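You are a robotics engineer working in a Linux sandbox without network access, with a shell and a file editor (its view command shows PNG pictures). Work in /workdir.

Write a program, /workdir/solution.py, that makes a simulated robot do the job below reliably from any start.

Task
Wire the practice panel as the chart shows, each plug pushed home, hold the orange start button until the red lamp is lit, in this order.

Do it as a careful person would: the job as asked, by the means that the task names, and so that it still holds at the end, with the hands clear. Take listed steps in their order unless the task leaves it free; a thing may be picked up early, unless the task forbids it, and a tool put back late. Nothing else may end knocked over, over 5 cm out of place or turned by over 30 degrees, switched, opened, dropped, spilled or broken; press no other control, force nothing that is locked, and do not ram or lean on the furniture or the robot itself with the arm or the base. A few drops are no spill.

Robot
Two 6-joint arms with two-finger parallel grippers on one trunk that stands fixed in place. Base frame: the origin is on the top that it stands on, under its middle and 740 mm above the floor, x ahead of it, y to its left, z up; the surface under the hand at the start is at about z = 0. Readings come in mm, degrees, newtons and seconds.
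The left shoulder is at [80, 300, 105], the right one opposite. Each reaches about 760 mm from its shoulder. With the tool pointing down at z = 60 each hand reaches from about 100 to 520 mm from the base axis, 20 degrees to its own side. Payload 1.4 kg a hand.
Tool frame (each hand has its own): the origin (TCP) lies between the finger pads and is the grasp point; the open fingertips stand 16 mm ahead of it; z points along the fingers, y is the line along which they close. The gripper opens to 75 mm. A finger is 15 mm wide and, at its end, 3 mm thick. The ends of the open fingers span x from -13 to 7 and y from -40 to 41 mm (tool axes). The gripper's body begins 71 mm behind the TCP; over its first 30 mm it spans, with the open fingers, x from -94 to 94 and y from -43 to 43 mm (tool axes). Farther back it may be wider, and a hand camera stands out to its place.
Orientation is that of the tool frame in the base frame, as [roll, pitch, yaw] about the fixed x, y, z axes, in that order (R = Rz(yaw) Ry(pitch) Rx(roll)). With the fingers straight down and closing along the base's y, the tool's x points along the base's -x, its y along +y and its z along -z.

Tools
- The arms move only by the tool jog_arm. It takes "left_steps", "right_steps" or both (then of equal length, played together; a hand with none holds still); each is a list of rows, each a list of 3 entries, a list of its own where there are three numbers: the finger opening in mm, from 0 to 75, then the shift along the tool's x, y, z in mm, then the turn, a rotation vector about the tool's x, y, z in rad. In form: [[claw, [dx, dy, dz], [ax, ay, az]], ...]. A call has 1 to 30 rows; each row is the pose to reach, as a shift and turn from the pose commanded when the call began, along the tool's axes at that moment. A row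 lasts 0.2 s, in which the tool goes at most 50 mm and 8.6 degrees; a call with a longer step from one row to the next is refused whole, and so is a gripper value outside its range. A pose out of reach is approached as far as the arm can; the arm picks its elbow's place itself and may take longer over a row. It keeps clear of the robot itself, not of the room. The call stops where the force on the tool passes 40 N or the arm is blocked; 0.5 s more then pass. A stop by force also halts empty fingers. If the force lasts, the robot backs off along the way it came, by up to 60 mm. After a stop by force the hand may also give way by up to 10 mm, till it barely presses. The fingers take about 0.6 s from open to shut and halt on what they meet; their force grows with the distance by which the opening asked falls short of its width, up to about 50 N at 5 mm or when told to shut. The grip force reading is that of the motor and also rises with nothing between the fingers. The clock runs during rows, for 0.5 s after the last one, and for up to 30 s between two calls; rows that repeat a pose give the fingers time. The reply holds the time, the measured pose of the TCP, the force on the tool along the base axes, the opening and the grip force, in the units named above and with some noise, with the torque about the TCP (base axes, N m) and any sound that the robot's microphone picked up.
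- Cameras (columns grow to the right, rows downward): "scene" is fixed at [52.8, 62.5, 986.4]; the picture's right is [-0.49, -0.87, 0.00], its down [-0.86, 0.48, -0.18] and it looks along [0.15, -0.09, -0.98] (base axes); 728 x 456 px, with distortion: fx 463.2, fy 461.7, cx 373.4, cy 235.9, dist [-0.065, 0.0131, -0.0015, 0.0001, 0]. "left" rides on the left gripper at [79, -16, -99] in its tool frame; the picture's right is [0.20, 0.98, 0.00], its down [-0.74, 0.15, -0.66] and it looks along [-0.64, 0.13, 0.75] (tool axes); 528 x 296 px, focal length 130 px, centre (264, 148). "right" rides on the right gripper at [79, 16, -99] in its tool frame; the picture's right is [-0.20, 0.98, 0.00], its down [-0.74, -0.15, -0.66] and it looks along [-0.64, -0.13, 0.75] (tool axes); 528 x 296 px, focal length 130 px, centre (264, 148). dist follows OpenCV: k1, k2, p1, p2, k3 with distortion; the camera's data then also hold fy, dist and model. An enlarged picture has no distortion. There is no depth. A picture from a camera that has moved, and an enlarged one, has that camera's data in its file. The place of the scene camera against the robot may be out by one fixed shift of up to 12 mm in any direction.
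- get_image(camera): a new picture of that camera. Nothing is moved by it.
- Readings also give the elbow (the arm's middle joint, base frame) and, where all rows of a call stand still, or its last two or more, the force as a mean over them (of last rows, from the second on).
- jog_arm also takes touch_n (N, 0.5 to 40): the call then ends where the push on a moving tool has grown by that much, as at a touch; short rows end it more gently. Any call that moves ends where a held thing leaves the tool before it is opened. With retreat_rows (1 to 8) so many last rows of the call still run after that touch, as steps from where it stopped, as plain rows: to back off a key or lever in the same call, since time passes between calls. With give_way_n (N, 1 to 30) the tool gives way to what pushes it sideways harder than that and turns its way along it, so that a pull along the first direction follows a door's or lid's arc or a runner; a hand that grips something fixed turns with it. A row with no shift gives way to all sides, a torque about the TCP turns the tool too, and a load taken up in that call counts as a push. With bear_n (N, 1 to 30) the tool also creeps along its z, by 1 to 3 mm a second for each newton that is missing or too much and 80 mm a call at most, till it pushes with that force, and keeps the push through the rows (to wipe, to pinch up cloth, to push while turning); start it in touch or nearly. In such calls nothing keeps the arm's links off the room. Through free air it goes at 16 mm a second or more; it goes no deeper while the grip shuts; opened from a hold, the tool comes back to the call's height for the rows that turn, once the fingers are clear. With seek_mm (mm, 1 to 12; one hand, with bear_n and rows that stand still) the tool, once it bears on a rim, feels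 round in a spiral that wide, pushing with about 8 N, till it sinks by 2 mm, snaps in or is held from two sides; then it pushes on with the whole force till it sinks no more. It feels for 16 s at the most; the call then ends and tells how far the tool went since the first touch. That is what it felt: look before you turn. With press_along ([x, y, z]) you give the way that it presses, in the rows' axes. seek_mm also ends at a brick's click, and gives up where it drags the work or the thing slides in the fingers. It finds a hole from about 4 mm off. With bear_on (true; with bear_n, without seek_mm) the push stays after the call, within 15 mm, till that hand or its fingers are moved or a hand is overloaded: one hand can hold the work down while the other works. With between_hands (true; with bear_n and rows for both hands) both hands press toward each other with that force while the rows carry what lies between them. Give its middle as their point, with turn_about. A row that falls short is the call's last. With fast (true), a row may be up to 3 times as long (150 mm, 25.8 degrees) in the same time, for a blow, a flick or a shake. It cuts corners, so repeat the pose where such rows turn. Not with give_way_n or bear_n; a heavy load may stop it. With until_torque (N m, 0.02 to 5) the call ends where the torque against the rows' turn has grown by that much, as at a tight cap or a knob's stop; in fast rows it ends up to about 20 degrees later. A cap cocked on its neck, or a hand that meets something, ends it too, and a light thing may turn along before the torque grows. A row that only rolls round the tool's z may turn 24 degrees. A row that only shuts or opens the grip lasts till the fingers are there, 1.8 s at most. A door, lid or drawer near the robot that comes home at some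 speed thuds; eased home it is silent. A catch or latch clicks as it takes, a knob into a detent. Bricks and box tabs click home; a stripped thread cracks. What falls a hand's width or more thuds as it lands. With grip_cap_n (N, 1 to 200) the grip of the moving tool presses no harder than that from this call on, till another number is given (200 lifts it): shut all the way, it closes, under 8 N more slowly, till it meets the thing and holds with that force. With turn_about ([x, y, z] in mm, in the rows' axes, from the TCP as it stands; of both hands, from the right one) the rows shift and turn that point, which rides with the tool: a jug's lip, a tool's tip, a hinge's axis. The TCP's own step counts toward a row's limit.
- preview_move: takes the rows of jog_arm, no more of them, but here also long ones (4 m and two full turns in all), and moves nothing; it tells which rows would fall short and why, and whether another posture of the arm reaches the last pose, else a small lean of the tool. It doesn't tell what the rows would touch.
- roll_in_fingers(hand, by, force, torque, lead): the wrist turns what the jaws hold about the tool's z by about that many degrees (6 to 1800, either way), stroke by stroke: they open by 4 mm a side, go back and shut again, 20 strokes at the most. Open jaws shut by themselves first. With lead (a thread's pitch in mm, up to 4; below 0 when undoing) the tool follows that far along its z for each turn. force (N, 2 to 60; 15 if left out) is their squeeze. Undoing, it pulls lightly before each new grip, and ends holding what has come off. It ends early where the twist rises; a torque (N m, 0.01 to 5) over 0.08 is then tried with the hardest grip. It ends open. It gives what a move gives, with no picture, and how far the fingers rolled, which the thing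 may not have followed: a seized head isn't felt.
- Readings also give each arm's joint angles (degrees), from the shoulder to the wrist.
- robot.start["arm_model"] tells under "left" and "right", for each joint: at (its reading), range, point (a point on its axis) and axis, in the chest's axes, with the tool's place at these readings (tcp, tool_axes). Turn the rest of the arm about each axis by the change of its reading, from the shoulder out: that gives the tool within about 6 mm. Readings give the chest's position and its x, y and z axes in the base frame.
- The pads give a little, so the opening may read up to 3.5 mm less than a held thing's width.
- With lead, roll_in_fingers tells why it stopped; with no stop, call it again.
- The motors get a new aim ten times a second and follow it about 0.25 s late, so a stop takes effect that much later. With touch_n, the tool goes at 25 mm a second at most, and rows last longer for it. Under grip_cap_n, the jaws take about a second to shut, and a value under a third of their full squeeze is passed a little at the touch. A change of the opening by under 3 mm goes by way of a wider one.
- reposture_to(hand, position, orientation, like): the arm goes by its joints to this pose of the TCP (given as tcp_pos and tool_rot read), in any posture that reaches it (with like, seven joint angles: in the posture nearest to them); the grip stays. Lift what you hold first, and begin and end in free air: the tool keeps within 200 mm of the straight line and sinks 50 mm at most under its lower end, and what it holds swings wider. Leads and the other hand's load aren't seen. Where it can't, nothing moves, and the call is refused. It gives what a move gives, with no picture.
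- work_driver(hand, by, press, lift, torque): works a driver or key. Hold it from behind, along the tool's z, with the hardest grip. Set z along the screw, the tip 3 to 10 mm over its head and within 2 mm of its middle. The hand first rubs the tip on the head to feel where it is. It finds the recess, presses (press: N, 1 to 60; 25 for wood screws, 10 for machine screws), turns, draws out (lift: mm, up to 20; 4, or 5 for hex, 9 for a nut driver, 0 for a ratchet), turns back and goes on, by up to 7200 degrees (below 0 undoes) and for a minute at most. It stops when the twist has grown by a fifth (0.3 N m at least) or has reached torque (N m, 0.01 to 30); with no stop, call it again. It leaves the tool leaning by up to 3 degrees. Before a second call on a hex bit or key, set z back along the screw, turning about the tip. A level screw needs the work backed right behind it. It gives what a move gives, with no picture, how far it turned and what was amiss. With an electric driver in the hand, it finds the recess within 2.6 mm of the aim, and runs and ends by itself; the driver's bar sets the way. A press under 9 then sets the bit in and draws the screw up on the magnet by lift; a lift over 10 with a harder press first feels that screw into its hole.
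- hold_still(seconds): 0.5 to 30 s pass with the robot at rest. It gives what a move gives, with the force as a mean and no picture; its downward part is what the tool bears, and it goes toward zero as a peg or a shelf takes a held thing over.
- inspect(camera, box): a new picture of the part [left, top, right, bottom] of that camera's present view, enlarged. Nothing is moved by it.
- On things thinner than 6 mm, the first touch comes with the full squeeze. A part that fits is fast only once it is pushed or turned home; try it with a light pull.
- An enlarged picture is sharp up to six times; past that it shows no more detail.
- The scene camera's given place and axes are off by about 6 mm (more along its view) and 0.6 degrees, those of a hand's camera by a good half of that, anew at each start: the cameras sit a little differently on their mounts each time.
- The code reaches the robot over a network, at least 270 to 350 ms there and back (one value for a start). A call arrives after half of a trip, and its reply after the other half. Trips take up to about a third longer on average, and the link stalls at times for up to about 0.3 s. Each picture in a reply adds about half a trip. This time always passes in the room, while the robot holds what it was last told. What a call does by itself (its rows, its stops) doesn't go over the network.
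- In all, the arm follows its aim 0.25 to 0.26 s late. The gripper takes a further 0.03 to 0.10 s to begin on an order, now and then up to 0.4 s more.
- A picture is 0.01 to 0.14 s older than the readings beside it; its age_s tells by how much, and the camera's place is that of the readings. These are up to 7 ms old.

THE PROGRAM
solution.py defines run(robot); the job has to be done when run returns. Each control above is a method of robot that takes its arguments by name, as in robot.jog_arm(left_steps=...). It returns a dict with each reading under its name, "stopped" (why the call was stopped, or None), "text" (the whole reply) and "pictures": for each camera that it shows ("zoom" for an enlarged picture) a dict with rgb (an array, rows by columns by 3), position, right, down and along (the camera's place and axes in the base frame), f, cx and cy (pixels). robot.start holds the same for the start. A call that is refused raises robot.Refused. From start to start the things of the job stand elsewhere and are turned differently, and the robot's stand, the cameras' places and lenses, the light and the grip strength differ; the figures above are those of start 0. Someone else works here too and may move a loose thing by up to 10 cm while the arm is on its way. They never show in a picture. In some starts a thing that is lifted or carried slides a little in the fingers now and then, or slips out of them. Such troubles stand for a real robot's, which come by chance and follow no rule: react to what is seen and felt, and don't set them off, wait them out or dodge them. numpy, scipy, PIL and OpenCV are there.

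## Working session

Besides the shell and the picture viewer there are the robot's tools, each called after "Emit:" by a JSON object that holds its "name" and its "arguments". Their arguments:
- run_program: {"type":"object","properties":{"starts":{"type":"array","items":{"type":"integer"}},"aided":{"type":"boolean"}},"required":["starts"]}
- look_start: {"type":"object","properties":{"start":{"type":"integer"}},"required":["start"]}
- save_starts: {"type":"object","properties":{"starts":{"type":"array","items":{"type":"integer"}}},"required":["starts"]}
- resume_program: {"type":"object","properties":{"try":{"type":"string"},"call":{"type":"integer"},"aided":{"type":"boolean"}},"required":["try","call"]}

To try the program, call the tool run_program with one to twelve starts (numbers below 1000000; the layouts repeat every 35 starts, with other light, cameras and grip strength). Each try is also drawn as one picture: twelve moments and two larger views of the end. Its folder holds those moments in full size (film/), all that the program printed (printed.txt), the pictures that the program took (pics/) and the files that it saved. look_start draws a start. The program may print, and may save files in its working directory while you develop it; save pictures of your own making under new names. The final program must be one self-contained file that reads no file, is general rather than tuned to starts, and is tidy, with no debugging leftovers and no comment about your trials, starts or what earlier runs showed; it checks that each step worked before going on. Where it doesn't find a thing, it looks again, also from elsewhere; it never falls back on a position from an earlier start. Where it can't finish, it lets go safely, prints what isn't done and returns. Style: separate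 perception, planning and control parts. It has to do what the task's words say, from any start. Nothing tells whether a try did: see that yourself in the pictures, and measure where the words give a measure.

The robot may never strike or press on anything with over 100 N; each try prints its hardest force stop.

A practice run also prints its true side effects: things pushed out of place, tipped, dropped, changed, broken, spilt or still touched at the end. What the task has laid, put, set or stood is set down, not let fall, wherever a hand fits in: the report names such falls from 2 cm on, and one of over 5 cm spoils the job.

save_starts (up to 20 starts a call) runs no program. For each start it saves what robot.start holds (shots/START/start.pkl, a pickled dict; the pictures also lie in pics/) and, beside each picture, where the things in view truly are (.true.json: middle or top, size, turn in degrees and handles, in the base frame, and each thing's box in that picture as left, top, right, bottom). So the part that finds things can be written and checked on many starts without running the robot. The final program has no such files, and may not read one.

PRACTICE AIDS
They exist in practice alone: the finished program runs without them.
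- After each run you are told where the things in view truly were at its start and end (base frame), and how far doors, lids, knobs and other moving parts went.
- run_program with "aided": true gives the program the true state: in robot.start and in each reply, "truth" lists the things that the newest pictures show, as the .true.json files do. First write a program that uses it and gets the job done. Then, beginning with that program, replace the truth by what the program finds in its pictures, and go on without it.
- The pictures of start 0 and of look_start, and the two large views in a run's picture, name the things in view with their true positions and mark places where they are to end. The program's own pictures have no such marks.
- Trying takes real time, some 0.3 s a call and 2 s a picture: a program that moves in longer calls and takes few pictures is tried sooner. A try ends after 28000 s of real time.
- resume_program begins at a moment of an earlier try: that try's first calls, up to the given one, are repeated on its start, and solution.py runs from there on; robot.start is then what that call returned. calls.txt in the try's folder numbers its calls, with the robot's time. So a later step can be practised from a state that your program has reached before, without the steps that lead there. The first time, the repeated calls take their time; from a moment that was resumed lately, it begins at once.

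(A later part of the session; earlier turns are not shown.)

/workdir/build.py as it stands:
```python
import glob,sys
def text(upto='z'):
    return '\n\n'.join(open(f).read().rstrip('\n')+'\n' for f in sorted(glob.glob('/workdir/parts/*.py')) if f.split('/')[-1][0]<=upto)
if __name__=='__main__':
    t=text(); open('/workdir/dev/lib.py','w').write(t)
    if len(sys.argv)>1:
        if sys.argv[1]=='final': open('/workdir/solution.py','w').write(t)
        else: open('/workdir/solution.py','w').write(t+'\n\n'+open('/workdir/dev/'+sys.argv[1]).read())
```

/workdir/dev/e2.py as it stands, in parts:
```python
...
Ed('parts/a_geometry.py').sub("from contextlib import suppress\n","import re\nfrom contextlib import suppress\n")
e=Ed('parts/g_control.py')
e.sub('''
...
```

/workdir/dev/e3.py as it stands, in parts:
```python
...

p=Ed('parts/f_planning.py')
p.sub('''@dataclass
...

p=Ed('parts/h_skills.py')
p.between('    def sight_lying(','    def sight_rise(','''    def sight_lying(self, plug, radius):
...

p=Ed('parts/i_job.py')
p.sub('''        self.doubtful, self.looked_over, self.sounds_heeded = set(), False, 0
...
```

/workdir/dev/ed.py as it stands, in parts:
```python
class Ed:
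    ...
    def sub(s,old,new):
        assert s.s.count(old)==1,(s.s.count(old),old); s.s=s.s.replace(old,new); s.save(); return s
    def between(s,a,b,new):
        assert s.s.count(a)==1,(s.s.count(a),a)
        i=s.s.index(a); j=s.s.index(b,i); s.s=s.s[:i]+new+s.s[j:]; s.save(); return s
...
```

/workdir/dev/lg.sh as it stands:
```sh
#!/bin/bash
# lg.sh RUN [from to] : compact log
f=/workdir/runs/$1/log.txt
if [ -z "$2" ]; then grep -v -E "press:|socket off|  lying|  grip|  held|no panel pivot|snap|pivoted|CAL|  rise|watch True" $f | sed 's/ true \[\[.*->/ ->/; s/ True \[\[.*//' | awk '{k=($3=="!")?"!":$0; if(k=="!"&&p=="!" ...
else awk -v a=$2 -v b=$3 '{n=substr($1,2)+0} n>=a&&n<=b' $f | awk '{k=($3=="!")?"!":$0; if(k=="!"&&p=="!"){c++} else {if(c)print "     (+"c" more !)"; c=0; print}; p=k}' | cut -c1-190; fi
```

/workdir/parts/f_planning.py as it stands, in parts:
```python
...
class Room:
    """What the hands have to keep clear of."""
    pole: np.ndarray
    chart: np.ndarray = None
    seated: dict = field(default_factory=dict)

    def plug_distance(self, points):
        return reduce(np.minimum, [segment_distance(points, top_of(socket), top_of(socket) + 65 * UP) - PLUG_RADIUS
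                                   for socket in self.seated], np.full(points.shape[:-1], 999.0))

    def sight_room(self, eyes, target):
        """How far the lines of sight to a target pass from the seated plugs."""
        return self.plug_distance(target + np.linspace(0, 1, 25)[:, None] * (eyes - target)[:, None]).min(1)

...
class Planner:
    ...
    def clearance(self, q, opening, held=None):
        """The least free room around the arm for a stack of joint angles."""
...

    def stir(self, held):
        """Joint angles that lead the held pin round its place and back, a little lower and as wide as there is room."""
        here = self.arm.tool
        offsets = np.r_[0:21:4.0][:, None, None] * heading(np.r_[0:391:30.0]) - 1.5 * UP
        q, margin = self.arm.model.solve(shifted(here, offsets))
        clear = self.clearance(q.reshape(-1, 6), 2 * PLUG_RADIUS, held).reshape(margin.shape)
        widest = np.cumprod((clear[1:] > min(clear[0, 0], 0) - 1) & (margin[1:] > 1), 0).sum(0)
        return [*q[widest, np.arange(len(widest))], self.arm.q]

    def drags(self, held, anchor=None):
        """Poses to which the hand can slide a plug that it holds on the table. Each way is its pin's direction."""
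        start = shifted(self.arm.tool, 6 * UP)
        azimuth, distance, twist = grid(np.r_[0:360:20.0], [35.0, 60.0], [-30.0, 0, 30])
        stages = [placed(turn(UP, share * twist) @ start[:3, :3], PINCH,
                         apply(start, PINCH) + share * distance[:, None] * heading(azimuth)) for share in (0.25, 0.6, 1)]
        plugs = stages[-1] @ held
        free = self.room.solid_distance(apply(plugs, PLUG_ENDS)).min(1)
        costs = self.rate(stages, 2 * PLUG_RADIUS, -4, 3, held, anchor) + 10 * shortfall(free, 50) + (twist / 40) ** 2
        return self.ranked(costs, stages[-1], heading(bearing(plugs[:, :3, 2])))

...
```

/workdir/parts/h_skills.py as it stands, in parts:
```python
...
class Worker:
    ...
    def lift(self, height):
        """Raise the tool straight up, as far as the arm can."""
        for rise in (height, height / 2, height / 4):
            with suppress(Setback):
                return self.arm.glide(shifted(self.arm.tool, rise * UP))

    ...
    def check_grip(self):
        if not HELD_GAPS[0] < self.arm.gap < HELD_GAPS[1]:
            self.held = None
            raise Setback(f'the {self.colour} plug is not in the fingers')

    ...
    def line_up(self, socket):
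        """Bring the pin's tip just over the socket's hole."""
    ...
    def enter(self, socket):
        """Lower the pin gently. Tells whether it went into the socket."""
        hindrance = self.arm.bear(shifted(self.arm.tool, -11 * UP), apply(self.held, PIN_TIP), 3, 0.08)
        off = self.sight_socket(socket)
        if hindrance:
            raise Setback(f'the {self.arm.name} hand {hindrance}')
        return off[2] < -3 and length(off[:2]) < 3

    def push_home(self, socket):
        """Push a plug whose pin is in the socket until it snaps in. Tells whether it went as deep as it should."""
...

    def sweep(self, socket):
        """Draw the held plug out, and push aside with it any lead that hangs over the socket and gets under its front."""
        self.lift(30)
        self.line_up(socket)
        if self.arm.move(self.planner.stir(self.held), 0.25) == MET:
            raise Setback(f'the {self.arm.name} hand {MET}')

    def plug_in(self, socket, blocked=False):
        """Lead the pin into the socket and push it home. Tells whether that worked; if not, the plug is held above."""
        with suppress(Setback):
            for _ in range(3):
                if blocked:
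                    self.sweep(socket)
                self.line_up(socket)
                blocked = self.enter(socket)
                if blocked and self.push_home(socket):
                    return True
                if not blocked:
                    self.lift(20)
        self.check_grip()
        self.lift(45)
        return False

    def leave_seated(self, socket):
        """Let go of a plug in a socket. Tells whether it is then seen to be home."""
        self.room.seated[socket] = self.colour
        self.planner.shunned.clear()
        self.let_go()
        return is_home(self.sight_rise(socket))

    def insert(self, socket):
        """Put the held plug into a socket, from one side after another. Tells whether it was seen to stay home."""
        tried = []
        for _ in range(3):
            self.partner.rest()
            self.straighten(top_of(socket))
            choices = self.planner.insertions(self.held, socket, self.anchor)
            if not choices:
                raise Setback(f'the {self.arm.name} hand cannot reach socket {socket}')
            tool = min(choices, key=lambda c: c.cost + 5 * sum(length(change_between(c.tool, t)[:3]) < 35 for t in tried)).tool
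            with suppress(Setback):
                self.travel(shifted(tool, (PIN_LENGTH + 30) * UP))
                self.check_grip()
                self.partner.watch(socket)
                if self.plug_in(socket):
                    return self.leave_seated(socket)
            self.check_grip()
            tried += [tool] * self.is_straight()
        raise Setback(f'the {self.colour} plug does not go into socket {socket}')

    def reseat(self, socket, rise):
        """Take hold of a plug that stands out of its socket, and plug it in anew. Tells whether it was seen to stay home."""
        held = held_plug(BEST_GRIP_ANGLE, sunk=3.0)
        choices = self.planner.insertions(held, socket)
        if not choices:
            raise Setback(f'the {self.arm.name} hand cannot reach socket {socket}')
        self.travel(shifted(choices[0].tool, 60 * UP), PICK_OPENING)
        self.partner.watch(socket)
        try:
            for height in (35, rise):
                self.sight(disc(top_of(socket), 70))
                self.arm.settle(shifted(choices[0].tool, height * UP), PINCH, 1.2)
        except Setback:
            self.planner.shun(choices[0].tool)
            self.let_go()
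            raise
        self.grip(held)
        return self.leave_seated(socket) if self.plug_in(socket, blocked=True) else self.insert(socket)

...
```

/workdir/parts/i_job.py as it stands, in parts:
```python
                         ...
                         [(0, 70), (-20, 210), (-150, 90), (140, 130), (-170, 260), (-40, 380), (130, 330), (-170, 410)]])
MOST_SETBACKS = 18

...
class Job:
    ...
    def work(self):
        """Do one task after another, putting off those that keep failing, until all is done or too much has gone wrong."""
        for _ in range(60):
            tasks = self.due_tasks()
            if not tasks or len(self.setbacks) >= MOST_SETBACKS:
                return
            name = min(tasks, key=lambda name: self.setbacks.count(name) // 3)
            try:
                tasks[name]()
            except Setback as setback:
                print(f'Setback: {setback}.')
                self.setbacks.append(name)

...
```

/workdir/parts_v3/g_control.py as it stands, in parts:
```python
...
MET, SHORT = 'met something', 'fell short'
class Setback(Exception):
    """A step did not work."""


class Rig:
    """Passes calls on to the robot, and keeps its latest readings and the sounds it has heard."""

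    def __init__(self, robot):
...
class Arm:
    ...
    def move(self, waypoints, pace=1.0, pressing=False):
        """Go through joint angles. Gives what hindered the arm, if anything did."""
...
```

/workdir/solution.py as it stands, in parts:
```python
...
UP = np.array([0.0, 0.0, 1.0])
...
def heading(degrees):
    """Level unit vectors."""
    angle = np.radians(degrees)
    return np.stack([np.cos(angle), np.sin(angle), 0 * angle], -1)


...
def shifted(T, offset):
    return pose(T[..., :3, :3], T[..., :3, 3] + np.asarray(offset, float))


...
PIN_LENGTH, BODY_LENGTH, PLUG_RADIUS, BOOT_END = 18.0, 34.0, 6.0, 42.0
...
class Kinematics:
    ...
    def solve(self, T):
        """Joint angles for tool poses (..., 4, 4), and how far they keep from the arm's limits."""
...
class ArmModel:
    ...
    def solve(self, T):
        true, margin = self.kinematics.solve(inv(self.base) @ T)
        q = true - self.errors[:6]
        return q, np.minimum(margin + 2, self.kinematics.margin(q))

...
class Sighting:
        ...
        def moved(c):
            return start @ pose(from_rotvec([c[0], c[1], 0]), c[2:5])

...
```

```bash
cd /workdir && dev/lg.sh 026_start9 | head -70; cat dev/hooks.py | head -120; cat dev/x4.py; cat dev/x1.py
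```

```text
[32 69s] STEP green [[-35, -242, 6, 163, 0], [-21, -196, 6, 163, 0]] -> ('right', 'right', 'RUN X1', [-21, -196], 'cost 19.0 grasp 2.6 open 27 angle 66')
[80 159s] INSERTED RUN X1
[84 172s] STEP green [[23, -203, 6, -178, -1]] -> ('right', 'right', 'START 14', [23, -203], 'cost 24.4 grasp 3.4 open 27 angle 75')
[134 264s] INSERTED START 14
[138 276s] STEP blue [[-53, -205, 6, -161, 0], [-20, -246, 6, -156, 0]] -> ('right', 'right', 'RUN X2', [-20, -246], 'cost 21.7 grasp 3.0 open 27 angle 74')
[189 369s] INSERTED RUN X2
[193 381s] STEP yellow [[-72, 262, 6, -171, -1], [-67, 214, 6, -170, 1]] -> ('left', 'left', 'FUSE 2', [-67, 214], 'cost 21.1 grasp 2.4 open 27 angle 65')
[237 465s] INSERTED FUSE 2
[241 476s] STEP yellow [[-85, 280, 6, 153, 0]] -> ('left', 'left', 'START 13', [-85, 280], 'cost 38.5 grasp 2.5 open 27 angle 66')
[293 579s] INSERTED START 13 False [[-8, -25, 66, 47, 89], [-48, 76, 63, 170, 90]]
[295 592s] CHECK START 13
[299 602s]   examined ('START 13',) 2.4 [[-8, -25, 66, 47, 89], [-48, 76, 63, 170, 90]]
[321 646s] PUSH FAILED
[325 652s] RESEATED ('START 13', np.float64(2.417428576521587)) False [[-8, -25, 66, 46, 90], [-48, 76, 63, 170, 90]]
[325 652s]   (raise) the yellow plug is not home in socket START 13
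[327 666s] CHECK START 13
[331 676s]   examined ('START 13',) 2.5 [[-8, -25, 66, 46, 90], [-48, 76, 63, 170, 90]]
[350 714s] PUSH FAILED
[354 720s] RESEATED ('START 13', np.float64(2.508663218796066)) False [[-8, -25, 66, 46, 89], [-48, 76, 63, 170, 90]]
[354 720s]   (raise) the yellow plug is not home in socket START 13
[356 734s] CHECK START 13
[360 744s]   examined ('START 13',) 2.1 [[-8, -25, 66, 46, 89], [-48, 76, 63, 170, 90]]
[380 784s] PUSH FAILED
[384 790s] RESEATED ('START 13', np.float64(2.119028493016028)) False [[-8, -25, 66, 47, 89], [-48, 76, 63, 170, 90]]
[384 790s]   (raise) the yellow plug is not home in socket START 13
[388 804s] STEP red [[28, 229, 6, 132, 0], [51, 240, 5, 89, 2]] -> ('left', 'left', '+24 V', [28, 229], 'cost 23.9 grasp 8.5 open 27 angle 87')
[439 896s] INSERTED +24 V
[443 908s] STEP red [[49, 240, 5, 114, 1]] -> ('left', 'left', 'FUSE 1', [49, 240], 'cost 25.3 grasp 4.5 open 27 angle 89')
[487 997s] INSERTED FUSE 1
[491 1009s] STEP blue [] -> None
[491 1009s] HANDSEARCH blue
[499 1034s] STEP blue [[90, -164, 7, -92, -1]] -> ('left', 'left', '0 V', [90, -164], 'cost 63.2 grasp 29.6 open 19 angle -68')
[502 1046s]   (raise) the left arm fell short on its way
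[506 1054s] STEP blue [] -> None
[506 1054s] HANDSEARCH blue
[514 1083s] STEP blue [[90, -167, 5, -91, 1]] -> ('left', 'left', '0 V', [90, -167], 'cost 69.0 grasp 27.1 open 19 angle -91')
[516 1092s]   (raise) the left arm fell short on its way
[519 1098s] STEP blue [] -> None
[519 1098s] HANDSEARCH blue
[527 1127s] STEP blue [[90, -167, 6, -90, -2]] -> ('right', 'left', '0 V', [90, -167], 'cost 70.5 grasp 24.6 open 19 angle 121')
[546 1174s] LAID [-206.6    1.4   82.3] [[-134, -28, 6, 147, 0], [-52, -75, 63, -100, 90]]
[550 1183s] STEP blue [[-133, -28, 6, -33, 0]] -> ('left', 'left', '0 V', [-133, -28], 'cost 23.6 grasp 4.5 open 27 angle 64')
[605 1287s] INSERTED 0 V
[607 1298s] CHECK START 13
[611 1308s]   examined ('START 13',) 2.7 [[-8, -25, 66, 56, 90], [-48, 76, 63, 169, 90]]
[622 1329s]   no panel sight_socket
[628 1342s]   ! ['stopped in row 8 (left hand): the force on the tool passed its limit at 409 N (the reading']
[631 1344s]   (raise) the yellow plug is not in the fingers
[638 1364s]   ! ['stopped in row 14 (left hand): the force on the tool passed its limit at 47 N (the reading']
[638 1364s]   (raise) the left arm met something on its way
[640 1368s]   ! ['stopped in row 6 (left hand): the force on the tool passed its limit at 50 N (the readings']
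[640 1368s]   (raise) the left arm met something on its way
[642 1372s]   ! ['stopped in row 4 (left hand): the force on the tool passed its limit at 54 N (the readings']
[642 1372s]   (raise) the left arm met something on its way
[644 1378s]   ! ['heard: pop']
     (+1 more !)
[645 1381s]   (raise) the left arm met something on its way
[646 1383s]   (raise) the left arm cannot draw back
[646 1383s] CHECK +24 V
[649 1390s]   examined ('+24 V',) -0.9 [[12, 76, 63, 66, 90], [12, 122, 63, 3, 90]]
[650 1393s] CHECK 0 V
[654 1402s]   examined ('0 V',) 1.0 [[-48, 122, 64, 0, 90], [-34, 89, 58, 1, 0]]
[655 1407s] CHECK FUSE 1
[657 1409s]   examined ('FUSE 1',) -0.4 [[12, 76, 63, 66, 90], [12, 122, 63, 3, 90]]
[658 1412s] CHECK FUSE 2
[660 1415s]   examined ('FUSE 2',) -0.5 [[-8, -25, 63, 33, 89], [-48, 76, 63, 169, 90]]
[661 1418s] CHECK RUN X1
[665 1429s]   examined ('RUN X1',) 0.6 [[-8, -75, 63, -130, 90], [-52, -25, 63, -166, 90]]
[667 1438s] CHECK RUN X2
[676 1464s]   examined ('RUN X2',) None [[-48, 122, 64, 0, 90], [1, 136, 61, -72, 26]]
# dev-only logging hooks
import pickle,time,sys
np.set_printoptions(precision=1,suppress=True,linewidth=200)
G={'n':0,'ws':[]}
class TimeUp(Exception): pass
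def log(*a):
    rig=G.get('rig')
    with open('log.txt','a') as f: print('[%d %.0fs]'%(G['n'],rig.readings['time'] if rig else 0),*[('%.1f'%x if isinstance(x,(float,np.floating)) else x) for x in a],file=f)
def setup(job):
    G.update(job=job,rig=job.rig); t=job.rig.start.get('truth')
    if t:
        b=[x for x in t if x['name']=='orange start button']; l=[x for x in t if x['name']=='red run lamp']
        if b and l:
            R=turn(UP,np.float64(l[0]['yaw']+90)); G['W']=inv(pose(R,np.array(b[0]['centre'])*[1,1,0]-R@[48,-25,0]))
def true_poses(c):
    out=[]
    for t in G['rig'].readings.get('truth') or []:
        if t['name']==c+' plug' and 'W' in G:
            a=np.radians(90-t.get('tilt',90)); d=heading(t['yaw']-90.)*np.cos(a)-np.sin(a)*UP; out.append(G['W']@frame(d,UP if a<1.4 else [0,1,0],np.array(t['centre'])+8*d))
    return out
def brief(p): return np.r_[apply(p,[0,0,-8.]),bearing(p[:3,2]),np.degrees(np.arcsin(-p[2,2]))].round().astype(int).tolist()
def true_plugs(c): return [brief(p) for p in true_poses(c)]
def record(kind,view,w,colour=None):
    room=G['job'].room
    d=dict(kind=kind,n=G['n'],f=view.f,centre=view.centre,pose=view.pose.copy(),doubt=view.doubt,seated=dict(room.seated),chart=room.chart,true={c:true_poses(c) for c in LEAD_COLOURS},colour=colour)
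    if w is not None: d.update(arm=w.arm.name,q=w.arm.q,seat=w.arm.model.seat,held=w.held,tool=w.arm.tool,colour=w.colour,gap=w.arm.gap)
    d['rgb']=cv2.imencode('.jpg',view.rgb,[cv2.IMWRITE_JPEG_QUALITY,97,cv2.IMWRITE_JPEG_SAMPLING_FACTOR,cv2.IMWRITE_JPEG_SAMPLING_FACTOR_444])[1]
    with open('views.pkl','ab') as f: pickle.dump(d,f)
def snapshot():
    job=G['job']; d={k:v for k,v in job.__dict__.items() if k not in('rig','workers','failed_steps')}
    d['workers']=[({k:v for k,v in w.__dict__.items() if k not in('room','arm','planner','partner')},dict(w.arm.model.__dict__,kinematics=None),w.arm.lead,w.arm.opening) for w in job.workers]
    d['room']=dict(job.room.__dict__); d['scene']=job.scene.pose; d['W']=G.get('W')
    with open('states.pkl','ab') as f: pickle.dump((G['n'],d),f)
_call=Rig.call
def call(self,control,**a):
    if self.readings['time']>G.get('cap',1e9): raise TimeUp()
    G['rig']=self; r=_call(self,control,**a); G['n']+=1
    extra=[l.replace('the commanded pose','cp')[:90+60*(control=='preview_move')] for l in r['text'].split('\n') if not l.startswith(('left_','right_','time','chest','stops so far')) and 'joints allow' not in l and control not in('inspect','get_image','hold_still') and 'every row' not in l]
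    if extra: log('  !',extra)
    return r
Rig.call=call
def worker_of(arm): return [w for w in G['job'].workers if w.arm is arm][0]
_look=Arm.look
def look(self,points=None):
    v=_look(self,points); f=sys._getframe(1); kind=f.f_code.co_name
    if kind!='sight': record(kind,v,worker_of(self))
    return v
Arm.look=look
_sight=Worker.sight
def sight(self,points):
    v=_sight(self,points); f=sys._getframe(1)
    while f.f_code.co_name.startswith('<'): f=f.f_back
    kind=f.f_code.co_name+('_side' if self.watching else '')
    record(kind,v,self)
    if not v.located: log('  no panel',kind)
    return v
Worker.sight=sight
_look2=Arm.look_at_hand
def look_at_hand(self,points):
    v=_look2(self,points); record(sys._getframe(1).f_code.co_name,v,worker_of(self)); return v
Arm.look_at_hand=look_at_hand
def wrap(cls,name,after=None,before=None):
    f=getattr(cls,name)
    def g(self,*a,**k):
        if before: before(self,*a,**k)
        r=f(self,*a,**k)
        if after: after(self,r,*a)
        return r
    g.__name__=name; setattr(cls,name,g)
def held_text(h): return 'ang %.1f back %.1f sunk %.1f'%(grip_angle(h),*grip_place(h))
_learn=ArmModel.learn
def learn(self,q,camera):
    d=change_between(self.tool(q),camera@inv(self.seat)); _learn(self,q,camera)
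    if np.abs(d[3:]).max()>4 and len(self.sightings)>3: log('  learn',d)
ArmModel.learn=learn
wrap(Job,'__init__',lambda s,r,*a:setup(s))
wrap(Job,'survey',lambda s,r:[log('CAL',w.arm.name,len(w.arm.model.sightings),w.arm.model.errors,np.array(w.seats).tolist() if len(w.seats)!=2 else w.seats[0]) for w in s.workers])
wrap(Job,'look_down',lambda s,r,*a:record('scene',r,None))
wrap(Job,'due_tasks',before=lambda s:snapshot())
wrap(Job,'choose_step',lambda s,r,c,plugs,o:log('STEP',c,[brief(p) for p in plugs],'true',true_plugs(c),'->',r and (r.worker.arm.name,r.plugger.arm.name,r.socket,brief(r.plug)[:2],'cost %.1f grasp %.1f open %.0f angle %.0f'%(r.cost,r.grasp.cost,r.grasp.opening,grip_angle(inv(r.grasp.tool)@r.plug)))))
wrap(Job,'search_by_hand',before=lambda s,c:log('HANDSEARCH',c))
wrap(Job,'study_chart',before=lambda s:log('STUDY CHART'))
wrap(Job,'check_socket',before=lambda s,c:log('CHECK',c))
wrap(Worker,'look_over',lambda s,r,*a:log('LOOKED OVER',s.arm.name,'unseen',r))
wrap(Worker,'examine',lambda s,r,*a:log('  examined',a,r,true_plugs(s.colour)))
wrap(Worker,'watch',lambda s,r,*a:log('  watch',s.watching,'eye',s.arm.camera[:3,3]-top_of(a[0]),'side %.2f'%abs(unit(s.arm.camera[:3,3]-top_of(a[0]))@s.partner.arm.tool[:3,1]),'holder az %.0f'%bearing(s.partner.arm.camera[:3,3]-top_of(a[0]))))
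wrap(Worker,'grip',lambda s,r,*a:log('  grip',held_text(s.held),'at',s.arm.tool[:3,3]))
wrap(Worker,'reseat',lambda s,r,*a:log('RESEATED',a,r,true_plugs(s.colour)))
_fs=find_standing_plug
def find_standing_plug(*a):
    r=_fs(*a); log('  rise',r); return r
_fh=find_held_plug
def find_held_plug(views,*a):
    r=_fh(views,*a); G['nv']=len(views); return r
wrap(Worker,'lay_down',lambda s,r,*a:log('LAID',s.arm.tool[:3,3],true_plugs(s.colour)))
wrap(Worker,'sight_lying',lambda s,r,*a:log('  lying',r and brief(r[0]),'others',r and len(r[1]),'true',true_plugs(s.colour)) if r else log('NOT SEEN LYING',a[1]))
def after_held(s,r,*a):
    G['held']='None' if r is None else held_text(r.pose)+' y%.1f b%.2f p%.2f v%d'%(r.pose[1,3],r.body,r.pin,G['nv'])
    if not a: log('  held',G['held'],'gap',s.arm.gap)
wrap(Worker,'sight_held',after_held)
def after_socket(s,r,*a):
    est=s.arm.tool@s.held; c=apply(est,[0,0,-8.]); t=min(true_poses(s.colour),key=lambda p:length(p[:3,3]-c),default=None); tx=''
    if t is not None:
        ray=unit(c-s.arm.camera[:3,3]); tx='| err %s truelean %.0f'%(c-apply(t,[0,0,-8.]),angle_between(t[:3,2],-UP))
    log('  socket off',r,'lean',angle_between(est[:3,2],-UP),G['held'],tx)
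wrap(Worker,'sight_socket',after_socket)
wrap(Worker,'pivot',lambda s,r,*a:log('pivoted',s.arm.tool[:3,3],true_plugs(s.colour)))
wrap(Worker,'insert',lambda s,r,*a:log('INSERTED',a[0],r,true_plugs(s.colour)))
wrap(Worker,'plug_in',lambda s,r,*a:r or log('PLUG_IN FAILED'))
wrap(Worker,'push_home',lambda s,r,*a:log('  rise after push' if r else 'PUSH FAILED',(s.arm.tool@s.held)[2,3]-SOCKET_TOP,true_plugs(s.colour)))
_lit=lamp_is_lit
def lamp_is_lit(v):
    r=_lit(v); log('LAMP',r); return r
wrap(Worker,'drag',lambda s,r,*a:log('DRAGGED',r,true_plugs(s.colour)))
wrap(Worker,'sweep',lambda s,r,*a:log('SWEPT',true_plugs(s.colour)))
wrap(Worker,'enter',lambda s,r,*a:r or log('ENTER FAILED'))
wrap(Worker,'take',lambda s,r,*a:log('  grip: lean %.0f open %.0f cost %.1f'%(np.degrees(np.arcsin(r.tool[2,1])),r.opening,r.cost)))
_move=Arm.move
def move(self,waypoints,pace=1.0,pressing=False,**o):
    r=_move(self,waypoints,pace,pressing,**o)
exec(open('/workdir/dev/hooks.py').read())
import os
CASES={9:('026_start9',289,'START 13'),10:('026_start10',311,'START 13'),5:('026_start5',324,'START 13'),4:('026_start4',648,'FUSE 1')}
def loadall(path):
    out=[]
    with open(path,'rb') as f:
        while True:
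            try: out.append(pickle.load(f))
            except EOFError: return out
def resume(robot,name,n):
    s=int(name.split('start')[1])%35; start=pickle.load(open(f'/workdir/shots/{s}/start.pkl','rb'))
    n0,d=[x for x in loadall(f'/workdir/runs/{name}/states.pkl') if x[0]<=n][-1]
    job=Job(robot); job.rig.start=start; G['W']=d['W']; G['n']=n
    job.__dict__.update({k:v for k,v in d.items() if k not in('workers','room','scene','W')})
    job.room=Room(**d['room']); job.scene=View(start['pictures']['scene'],d['scene'],SCENE_DOUBT)
    job.rig.readings=dict(start,**robot.start); job.rig.call('hold_still',seconds=0.5)
    left,right=(Arm(job.rig,k,IDENTITY) for k in SIDES)
    job.workers=[Worker(job.room,left,right),Worker(job.room,right,left)]
    for w,p,(wd,md,lead,op) in zip(job.workers,job.workers[::-1],d['workers']):
        w.partner=p; w.__dict__.update(wd); w.arm.model.__dict__.update({k:v for k,v in md.items() if k!='kinematics'}); w.arm.opening=op
    for v in loadall(f'/workdir/runs/{name}/views.pkl'):
        if n0<v['n']<=n and 'arm' in v:
            w=job.workers[v['arm']=='right']; w.held=v['held']; w.colour=v['colour']; w.resting=False; w.watching=v['kind'].endswith('_side')
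            if v['kind'].startswith('sight_socket'): w.arm.model.learn(v['q'],v['tool']@v['seat'])
    for w in job.workers:
        if w.held is not None: w.arm.opening=0.; w.anchor=job.anchor(w.colour)
    return job
def run(robot):
    name,n,socket=CASES[int(os.getcwd().split('start')[-1].split('_')[0])]
    job=resume(robot,name,n); w=[w for w in job.workers if w.held is not None][0]
    r=w.plug_in(socket,blocked=True); log('RESULT',r)
    if r: log('LEFT',w.leave_seated(socket),true_plugs(w.colour))
exec(open('/workdir/dev/hooks.py').read())
_run=run
def run(robot):
    t=time.process_time(); w=time.time(); G['cap']=1700
    try: _run(robot)
    except TimeUp: print('dev time cap'); log('TIME CAP')
    log('cpu',time.process_time()-t,'wall',time.time()-w)
```

```bash
cd /workdir && cat dev/ed.py && cat > dev/e4.py <<'EOF'
import sys; sys.path.insert(0,'/workdir/dev')
from ed import Ed
f=Ed('parts/f_planning.py')
f.between("    def stir(self, held):","    def drags(self",'''    def stir(self, held, count):
        """Joint angles that bring the held pin down beside its place, across it, round it as there is room, and back.

        From one count to the next it comes down on another side."""
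        model, here = self.arm.model, self.arm.tool
        offsets = np.r_[0:25 if count == 1 else 45:4.0][:, None, None] * heading(137 * count + np.r_[0:391:15.0]) - UP
        q, margin = model.solve(shifted(here, offsets))
        clear = self.clearance(q.reshape(-1, 6), 2 * PLUG_RADIUS, held).reshape(margin.shape)
        widest = np.cumprod((clear[1:] > min(clear[0, 0], 0) - 1) & (margin[1:] > 1), 0).sum(0)
        beside = offsets[min(widest[12], 4), 12]
        entry = model.solve(shifted(here, np.array([28 * UP, beside + 28 * UP, beside, -UP])))[0]
        return [*entry, *q[widest, np.arange(len(widest))], self.arm.q]

''')
f.sub('''    """What the hands have to keep clear of."""
    pole: np.ndarray
    chart: np.ndarray = None
    seated: dict = field(default_factory=dict)
''','''    """What the hands have to keep clear of. A socket is listed as blocked each time a plug fails to go in."""
    pole: np.ndarray
    chart: np.ndarray = None
    seated: dict = field(default_factory=dict)
    blocked: list = field(default_factory=list)
''')
g=Ed('parts/g_control.py')
g.sub('''    """A step did not work."""
''','''    """A step did not work."""


class Blockage(Setback):
    """A step is not worth trying again before other things have been moved."""
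''')
h=Ed('parts/h_skills.py')
h.between("    def sweep(self, socket):","    def leave_seated",'''    def sweep(self, socket):
        """Push aside, with the held plug, any lead that hangs over a socket and gets under the plug's front."""
        self.line_up(socket)
        if self.arm.move(self.planner.stir(self.held, self.room.blocked.count(socket)), 0.25) == MET:
            raise Setback(f'the {self.arm.name} hand {MET}')

    def draw_out(self, socket):
        self.room.blocked.append(socket)
        self.lift(30)

    def plug_in(self, socket):
        """Lead the pin into the socket and push it home. Tells whether that worked; if not, the plug is held above."""
        with suppress(Setback):
            for _ in range(2):
                if socket in self.room.blocked:
                    self.sweep(socket)
                self.line_up(socket)
                if self.enter(socket) and self.push_home(socket):
                    return True
                self.draw_out(socket)
        self.check_grip()
        self.lift(35)
        return False

''')
h.sub("raise Setback(f'the {self.colour} plug does not go into socket {socket}')","raise Blockage(f'the {self.colour} plug does not go into socket {socket}')")
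h.sub('''        return self.leave_seated(socket) if self.plug_in(socket, blocked=True) else self.insert(socket)''','''        self.draw_out(socket)
        return self.leave_seated(socket) if self.plug_in(socket) else self.insert(socket)''')
j=Ed('parts/i_job.py')
j.sub("MOST_SETBACKS = 18","PATIENCE, MOST_SETBACKS = 3, 24")
j.sub("self.setbacks.count(name) // 3)","self.setbacks.count(name) // PATIENCE)")
j.sub("                self.setbacks.append(name)","                self.setbacks += [name] * (PATIENCE if isinstance(setback, Blockage) else 1)")
EOF
python dev/e4.py && sed -i "s/    r=w.plug_in(socket,blocked=True); log('RESULT',r)/    w.draw_out(socket)\n    for k in range(3):\n        r=w.plug_in(socket); log('RESULT',r)\n        if r: break/" dev/x4.py && python build.py x4.py && tail -8 solution.py
```

```text
class Ed:
    def __init__(s,p): s.path='/workdir/'+p; s.s=open(s.path).read()
    def sub(s,old,new):
        assert s.s.count(old)==1,(s.s.count(old),old); s.s=s.s.replace(old,new); s.save(); return s
    def between(s,a,b,new):
        assert s.s.count(a)==1,(s.s.count(a),a)
        i=s.s.index(a); j=s.s.index(b,i); s.s=s.s[:i]+new+s.s[j:]; s.save(); return s
    def save(s): open(s.path,'w').write(s.s)
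def run(robot):
    name,n,socket=CASES[int(os.getcwd().split('start')[-1].split('_')[0])]
    job=resume(robot,name,n); w=[w for w in job.workers if w.held is not None][0]
    w.draw_out(socket)
    for k in range(3):
        r=w.plug_in(socket); log('RESULT',r)
        if r: break
    if r: log('LEFT',w.leave_seated(socket),true_plugs(w.colour))
```

Emit:
{"name": "resume_program", "arguments": {"try": "026_start9", "call": 289, "aided": true}}

```text
start 9: the program ran to its end; ended at 628 s after 36 calls; force stops 0; side effects: none; picture: runs/029_start9/film.png
truly, at the start (base frame, mm): red lead middle [393.0, 431.0, 3.0]; red plug middle [283.0, 494.0, 6.0], turned -110.0 degrees; red plug middle [282.0, 453.0, 6.0], turned -117.0 degrees; yellow lead middle [331.0, 369.0, 4.0]; yellow plug middle [211.0, 371.0, 6.0], turned -81.0 degrees; yellow plug middle [217.0, 324.0, 6.0], turned -79.0 degrees; green lead middle [370.0, -144.0, 3.0]; green plug middle [263.0, -86.0, 6.0], turned -107.0 degrees; green plug middle [249.0, -132.0, 6.0], turned -107.0 degrees; blue lead middle [218.0, -143.0, 3.0]; blue plug middle [100.0, -171.0, 6.0], turned -65.0 degrees; blue plug middle [120.0, -214.0, 6.0], turned -65.0 degrees; orange start button middle [333.0, 85.0, 62.0], slid to -0.0 (shut 0.0, open 4.0); red run lamp middle [333.0, 35.0, 58.0], turned -90.0 degrees; white cam middle [245.0, 585.0, 7.0], turned -87.0 degrees; steel thumb nut middle [315.0, 585.0, 7.0], turned -90.0 degrees
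truly, at the end (base frame, mm): red lead middle [343.0, 240.0, 54.0]; yellow lead middle [306.0, 140.0, 89.0]; yellow plug middle [277.0, 85.0, 63.0], turned 137.0 degrees; yellow plug middle [237.0, 186.0, 63.0], turned -100.0 degrees; green lead middle [295.0, 104.0, 85.0]; green plug middle [277.0, 35.0, 63.0], turned -40.0 degrees; green plug middle [233.0, 85.0, 63.0], turned -75.0 degrees; blue lead middle [322.0, 75.0, 62.0]; blue plug middle [376.0, -45.0, 6.0], turned 178.0 degrees; blue plug middle [233.0, 35.0, 63.0], turned -10.0 degrees; orange start button middle [333.0, 85.0, 62.0], slid to -0.0 (shut 0.0, open 4.0); red run lamp middle [333.0, 35.0, 58.0], turned -90.0 degrees; orange jog button middle [333.0, 137.0, 62.0], slid to -0.0 (shut 0.0, open 4.0); wiring chart middle [567.0, 210.0, 133.0], turned -99.0 degrees
truly, parts that move: orange start button slides from 0 (shut) to 4 (open) mm: -0 at the start, -0 to -0 on the way, -0 at the end; orange jog button slides from 0 (shut) to 4 (open) mm: -0 at the start, -0 to -0 on the way, -0 at the end
```

```bash
cd /workdir && cut -c1-200 runs/029_start9/log.txt
```

```text
[291 577s]   ! ['heard: pop']
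[293 577s]   socket off [-2.3  1.9  9.8] lean 1.1 ang 33.5 back 19.9 sunk 7.0 y0.2 b0.52 p0.68 v2 | err [ 0.  -0.5  0.3] truelean 1
[298 584s]   socket off [1.7 1.1 3.9] lean 0.8 ang 33.2 back 20.1 sunk 6.8 y0.2 b0.53 p0.82 v2 | err [-0.1 -0.3  0.4] truelean 1
[303 589s]   socket off [0.4 1.6 2.9] lean 1.4 ang 33.6 back 19.9 sunk 7.0 y0.2 b0.59 p0.71 v2 | err [-0.4  0.1  0.3] truelean 1
[308 595s]   socket off [-0.1 -0.3  4.4] lean 1.0 ang 33.3 back 19.9 sunk 6.7 y0.2 b0.53 p0.86 v2 | err [ 0.   0.2 -0.1] truelean 1
[310 606s] SWEPT [[-9, -26, 83, 47, 89], [-48, 76, 63, 170, 90]]
[312 606s]   socket off [-1.2 -0.5  3.3] lean 1.0 ang 32.9 back 19.7 sunk 6.7 y0.1 b0.59 p0.57 v2 | err [-0.1  0.   0.8] truelean 1
[315 609s]   socket off [0.  0.  3.5] lean 0.6 ang 32.6 back 19.7 sunk 6.5 y0.1 b0.55 p0.65 v2 | err [-0.  -0.3 -0. ] truelean 1
[316 614s]   press: lead [ 2.5 -5.2  7.6] at [ -7.8 -12.4  93.6] F [ 1.2 -0.7  5.2] T [-0.03, 0.08, -0.01]
[318 614s]   socket off [ 0.2 -0.4 -6.8] lean 0.5 ang 31.7 back 19.9 sunk 6.2 y0.3 b0.72 p0.35 v2 | err [ 0.4 -0.2  0.7] truelean 1
[319 619s]   ! ['heard: snap']
[319 619s]   press: lead [ 18.3 -25.4  26.7] at [ -9.4 -12.2  81.7] F [-0.7  0.8 12.8] T [-0.2, -0.05, 0.0]
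[320 622s]   press: lead [-0.5 -0.6  0.3] at [ -8.2 -13.8  83.6] F [ 0.1 -0.5 -0.5] T [-0.05, -0.02, 0.01]
[321 622s]   rise after push 0.4 [[-8, -25, 63, 47, 89], [-48, 76, 63, 170, 90]]
[321 622s] RESULT True
[325 626s]   rise -0.3
[325 626s]   rise 0.4
[325 626s] LEFT True [[-8, -25, 63, 47, 89], [-48, 76, 63, 170, 90]]
```

Emit:
{"name": "resume_program", "arguments": {"try": "026_start10", "call": 311, "aided": true}}

```text
start 10: the program ran to its end; ended at 771 s after 51 calls; force stops 0; side effects: none; picture: runs/030_start10/film.png
truly, at the start (base frame, mm): red lead middle [463.0, 371.0, 3.0]; red plug middle [342.0, 372.0, 6.0], turned -79.0 degrees; red plug middle [351.0, 325.0, 6.0], turned -79.0 degrees; yellow lead middle [257.0, 178.0, 3.0]; yellow plug middle [157.0, 206.0, 6.0], turned -117.0 degrees; yellow plug middle [136.0, 163.0, 6.0], turned -117.0 degrees; green lead middle [260.0, -178.0, 3.0]; green plug middle [139.0, -177.0, 6.0], turned -79.0 degrees; green plug middle [148.0, -224.0, 6.0], turned -79.0 degrees; blue lead middle [390.0, -339.0, 3.0]; blue plug middle [270.0, -317.0, 6.0], turned -89.0 degrees; blue plug middle [271.0, -365.0, 6.0], turned -89.0 degrees; orange start button middle [333.0, -15.0, 62.0], slid to -0.0 (shut 0.0, open 4.0); red run lamp middle [333.0, -65.0, 58.0], turned -90.0 degrees; red pointer knob middle [400.0, 445.0, 16.0], turned -90.0 degrees; steel thumb nut middle [315.0, 485.0, 7.0], turned -90.0 degrees
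truly, at the end (base frame, mm): red lead middle [463.0, 371.0, 3.0]; red plug middle [342.0, 372.0, 6.0], turned -79.0 degrees; red plug middle [351.0, 325.0, 6.0], turned -79.0 degrees; yellow lead middle [297.0, 39.0, 86.0]; yellow plug middle [237.0, 86.0, 63.0], turned -142.0 degrees; yellow plug middle [277.0, -15.0, 63.0], turned -135.0 degrees; green lead middle [272.0, 10.0, 86.0]; green plug middle [233.0, -15.0, 63.0], turned -166.0 degrees; green plug middle [277.0, -65.0, 63.0], turned -36.0 degrees; blue lead middle [281.0, -102.0, 66.0]; blue plug middle [233.0, -65.0, 63.0], turned -10.0 degrees; blue plug middle [274.0, -266.0, 8.0], turned -1.0 degrees; orange start button middle [333.0, -15.0, 62.0], slid to -0.0 (shut 0.0, open 4.0); red run lamp middle [333.0, -65.0, 58.0], turned -90.0 degrees; orange jog button middle [333.0, 37.0, 62.0], slid to -0.0 (shut 0.0, open 4.0); wiring chart middle [565.0, 67.0, 133.0], turned -103.0 degrees
truly, parts that move: orange start button slides from 0 (shut) to 4 (open) mm: -0 at the start, -0 to -0 on the way, -0 at the end; orange jog button slides from 0 (shut) to 4 (open) mm: -0 at the start, -0 to -0 on the way, -0 at the end
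```

```bash
cd /workdir && cut -c1-200 runs/030_start10/log.txt
```

```text
[315 697s]   socket off [-2.7  4.8  6.5] lean 1.3 ang 37.5 back 19.9 sunk 2.1 y-0.0 b0.63 p0.62 v2 | err [-0.4  0.3 -0. ] truelean 2
[319 702s]   socket off [0.9 1.3 3.9] lean 1.4 ang 37.4 back 19.8 sunk 2.2 y0.0 b0.65 p0.43 v2 | err [ 0.2 -0.3  0.4] truelean 2
[324 708s]   socket off [-1.5 -0.7  3.1] lean 1.3 ang 37.1 back 20.0 sunk 2.0 y0.0 b0.60 p0.57 v2 | err [-0.1 -0.1  0.6] truelean 2
[328 713s]   socket off [-0.3 -0.6  3.3] lean 1.4 ang 37.3 back 20.0 sunk 2.1 y0.0 b0.65 p0.43 v2 | err [ 0.1 -0.1 -0.2] truelean 2
[330 725s] SWEPT [[-48, 76, 63, 128, 90], [-9, -28, 85, 135, 88]]
[332 725s]   socket off [-2.  -2.7  4.7] lean 1.8 ang 37.5 back 19.9 sunk 2.2 y-0.1 b0.63 p0.24 v2 | err [-0.4 -0.2  0.2] truelean 2
[337 731s]   socket off [1.  0.1 3.5] lean 0.7 ang 37.1 back 19.6 sunk 2.0 y-0.0 b0.59 p0.10 v2 | err [0.  0.4 1. ] truelean 1
[342 738s]   socket off [-0.3  1.8  3. ] lean 0.4 ang 37.5 back 19.8 sunk 2.0 y0.0 b0.63 p0.33 v2 | err [-0.5 -0.1  0.5] truelean 1
[347 744s]   socket off [-0.2 -1.3  2.9] lean 0.1 ang 37.6 back 19.7 sunk 2.1 y-0.0 b0.60 p0.19 v2 | err [-0.3  0.7  0.4] truelean 1
[352 750s]   socket off [ 0.  -0.1  2.6] lean 0.3 ang 37.1 back 19.8 sunk 2.1 y0.0 b0.57 p0.14 v2 | err [-0.   0.   0.1] truelean 1
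[353 755s]   press: lead [ 2.3 -6.4 11.9] at [ -9.5 -16.6  93.2] F [0.3 0.7 5.2] T [0.04, 0.08, 0.04]
[355 755s]   socket off [-0.2 -0.2 -5.5] lean 0.4 ang 37.1 back 19.0 sunk 1.9 y-0.1 b0.57 p0.29 v2 | err [-0.2 -0.   1. ] truelean 1
[356 761s]   ! ['heard: snap']
[356 761s]   press: lead [ 20.1 -34.7  40.5] at [ -9.7 -14.2  80.4] F [-1.2  1.6 12.1] T [-0.13, -0.05, 0.02]
[357 764s]   press: lead [ 0.6 -0.6  0.3] at [ -7.6 -15.6  82.9] F [-1.3  0.8 -2.3] T [-0.12, -0.06, 0.01]
[358 764s]   rise after push 1.3 [[-48, 76, 63, 128, 90], [-8, -25, 63, 135, 89]]
[358 764s] RESULT True
[362 770s]   rise 1.1
[362 770s]   rise -1.1
[362 770s] LEFT True [[-48, 76, 63, 128, 90], [-8, -25, 63, 135, 89]]
```

```bash
cd /workdir && python build.py && cd dev && (time timeout 560 python mock.py 1 3 7 17 27 14 16 18 2>&1 | cut -c1-700 | tail -60)
```

```text
start 1
  study
Done: the panel is wired and the red lamp was lit.
   Gr67 p25@-89,-127 [START 14 az-118 s0.9 d281 e29] Gr98 p44@-83,-124 p25@-89,-127 [RUN X1 az-128 s0.9 d281 e29] Br66 p25@-89,-127 [RUN X2 az-108 s0.8 d281 e29] Yl90 p36@-44,153 [FUSE 2 az-173 s0.9 d328 e28] Yl103 p49@-68,145 p25@-29,154 [START 13 az98 s0.7 d344 e32] Rl66 p25@-28,154 [+24 V az-172 s0.8 d328 e29] Rl66 p25@-28,154 [FUSE 1 az-152 s0.9 d328 e28] Bl66 p25@-72,-154 [0 V az-162 s0.7 d328 e31] | calls 249 650s sim 24s
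start 3
Done: the panel is wired and the red lamp was lit.
   Gr66 p25@-43,-154 [RUN X1 az-178 s0.8 d330 e28] Gr66 p25@-57,-154 [START 14 az-158 s0.9 d282 e29] Br74 p25@43,-154 [RUN X2 az-178 s0.8 d330 e31] Yl66 p25@-89,127 [FUSE 2 az128 s0.8 d281 e29] Yl66 p25@-89,127 [START 13 az98 s0.8 d295 e27] Rl66 p25@-89,127 [+24 V az138 s0.8 d345 e36] Rl66 p25@-89,127 [FUSE 1 az-162 s0.7 d329 e28] Br74 p25@89,-127 [0 V az-178 s0.9 d345 e26] | calls 230 621s sim 24s
start 7
Done: the panel is wired and the red lamp was lit.
   Gl-90 lay[-156.   -0.] Gl82 p28@-89,-50 [START 14 az127 s0.9 d282 e29] Gr70 p25@0,-154 [RUN X1 az-147 s0.8 d281 e29] Br66 p25@28,-154 [RUN X2 az-167 s0.9 d329 e28] Yl66 p25@-89,128 [FUSE 2 az138 s0.8 d281 e26] Yl66 p25@89,127 [START 13 az98 s0.8 d281 e29] Rl66 p25@28,154 [+24 V az148 s0.8 d345 e36] Rl66 p25@89,51 [FUSE 1 az-152 s0.9 d345 e24] Br66 p25@89,-127 [0 V az-177 s0.9 d295 e23] | calls 242 644s sim 31s
start 17
  study
Done: the panel is wired and the red lamp was lit.
   Gr66 p25@-89,-128 [RUN X1 az-138 s0.9 d282 e29] Gr66 p25@89,-127 [START 14 az-128 s0.8 d281 e29] Br66 p25@89,-127 [RUN X2 az-108 s0.8 d296 e27] Yr-75 drag[-154.  145.] Yl90 p36@13,153 [FUSE 2 az167 s0.9 d329 e28] Yl87 p33@88,127 [START 13 az97 s0.8 d281 e29] Rl82 p28@43,154 [+24 V az158 s0.8 d345 e37] Rl82 p28@72,154 [FUSE 1 az-152 s0.9 d345 e26] Br66 p25@89,-127 [0 V az-118 s0.7 d256 e22] | calls 241 637s sim 28s
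start 27
Setback: no loose blue plug was found.
Done: the panel is wired and the red lamp was lit.
   Gr95 p41@-58,-151 [START 14 az-167 s0.9 d296 e27] Gr90 p36@87,-76 [RUN X1 az-177 s0.9 d330 e28] Br60 drag[ -56. -211.] Br66 p25@28,-154 [RUN X2 az-178 s0.8 d345 e27] Yl-90 lay[-87. 220.] Yl66 p25@-89,127 [FUSE 2 az128 s0.8 d281 e29] Yl66 p25@-89,127 [START 13 az97 s0.8 d296 e27] Rl66 p25@-89,127 [+24 V az138 s0.8 d346 e36] Rr66 p25@-72,154 [FUSE 1 az-138 s0.9 d281 e29] | calls 278 784s sim 45s
start 14
Done: the panel is wired and the red lamp was lit.
   Gr90 p36@-88,-51 [START 14 az-117 s0.8 d281 e29] Gl90 p36@-72,-153 [RUN X1 az87 s0.7 d281 e29] Br66 p25@89,-127 [RUN X2 az-107 s0.7 d281 e29] Yl67 p25@14,154 [FUSE 2 az158 s0.9 d281 e26] Yl64 p25@89,127 [START 13 az98 s0.8 d296 e24] Rl66 p25@14,154 [+24 V az178 s0.8 d329 e28] Rl66 p25@57,154 [FUSE 1 az-152 s0.9 d345 e26] Br66 p25@89,-127 [0 V az-107 NOWATCH] | calls 223 588s sim 27s
start 16
Setback: no loose red plug was found.
Done: the panel is wired and the red lamp was lit.
   Gl90 p36@-72,-152 [START 14 az127 s0.8 d279 e29] Gr74 p25@-89,-76 [RUN X1 az-137 s0.8 d281 e26] Br66 p25@-89,-128 [RUN X2 az-107 s0.8 d296 e27] Yl90 p36@-88,26 [FUSE 2 az167 s0.9 d327 e28] Yl74 p25@-89,0 [START 13 az98 s0.8 d279 e29] Rl66 p25@0,154 [+24 V az158 s0.8 d342 e36] Bl66 p25@-72,-154 [0 V az178 s0.8 d327 e28] | calls 246 707s sim 41s
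start 18
Done: the panel is wired and the red lamp was lit.
   Gr-90 lay[ -89. -220.] Gr66 p25@-89,-76 [RUN X1 az-138 s0.9 d281 e29] Gr66 p25@89,-127 [START 14 az-128 s0.8 d281 e29] Br66 p25@42,-154 [RUN X2 az-108 s0.8 d296 e27] Yl74 p25@89,127 [FUSE 2 az138 s0.8 d346 e36] Yl74 p25@89,127 [START 13 az98 s0.8 d282 e29] Rl65 p25@0,154 [+24 V az158 s0.8 d346 e36] Rl60 drag[-74. 346.] Rl66 p25@72,154 [FUSE 1 az-152 s0.9 d346 e26] Br66 p25@89,-127 [0 V az-168 s0.9 d296 e23] | calls 254 668s sim 45s
real	4m25.446s
user	4m19.407s
sys	0m8.016s
```

```bash
cd /workdir/dev && HOOKS=1 timeout 300 python mock.py 3 2>&1 | cut -c1-300 | tail; cd /workdir && cp -r parts parts_v4 && python build.py x1.py && tail -8 solution.py; df -h /workdir | tail -1
```

```text
start 3
Done: the panel is wired and the red lamp was lit.
   Gr66 p25@-43,-154 [RUN X1 az-178 s0.8 d330 e28] Gr66 p25@-57,-154 [START 14 az-158 s0.9 d282 e29] Br74 p25@43,-154 [RUN X2 az-178 s0.8 d330 e31] Yl66 p25@-89,127 [FUSE 2 az128 s0.8 d281 e29] Yl66 p25@-89,127 [START 13 az98 s0.8 d295 e27] Rl66 p25@-89,127 [+24 V az138 s0.8 d345 e36] Rl66 p25@-89,1

exec(open('/workdir/dev/hooks.py').read())
_run=run
def run(robot):
    t=time.process_time(); w=time.time(); G['cap']=1700
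    try: _run(robot)
    except TimeUp: print('dev time cap'); log('TIME CAP')
    log('cpu',time.process_time()-t,'wall',time.time()-w)
/dev/vda        252G  4.1G   78G   6% /
```

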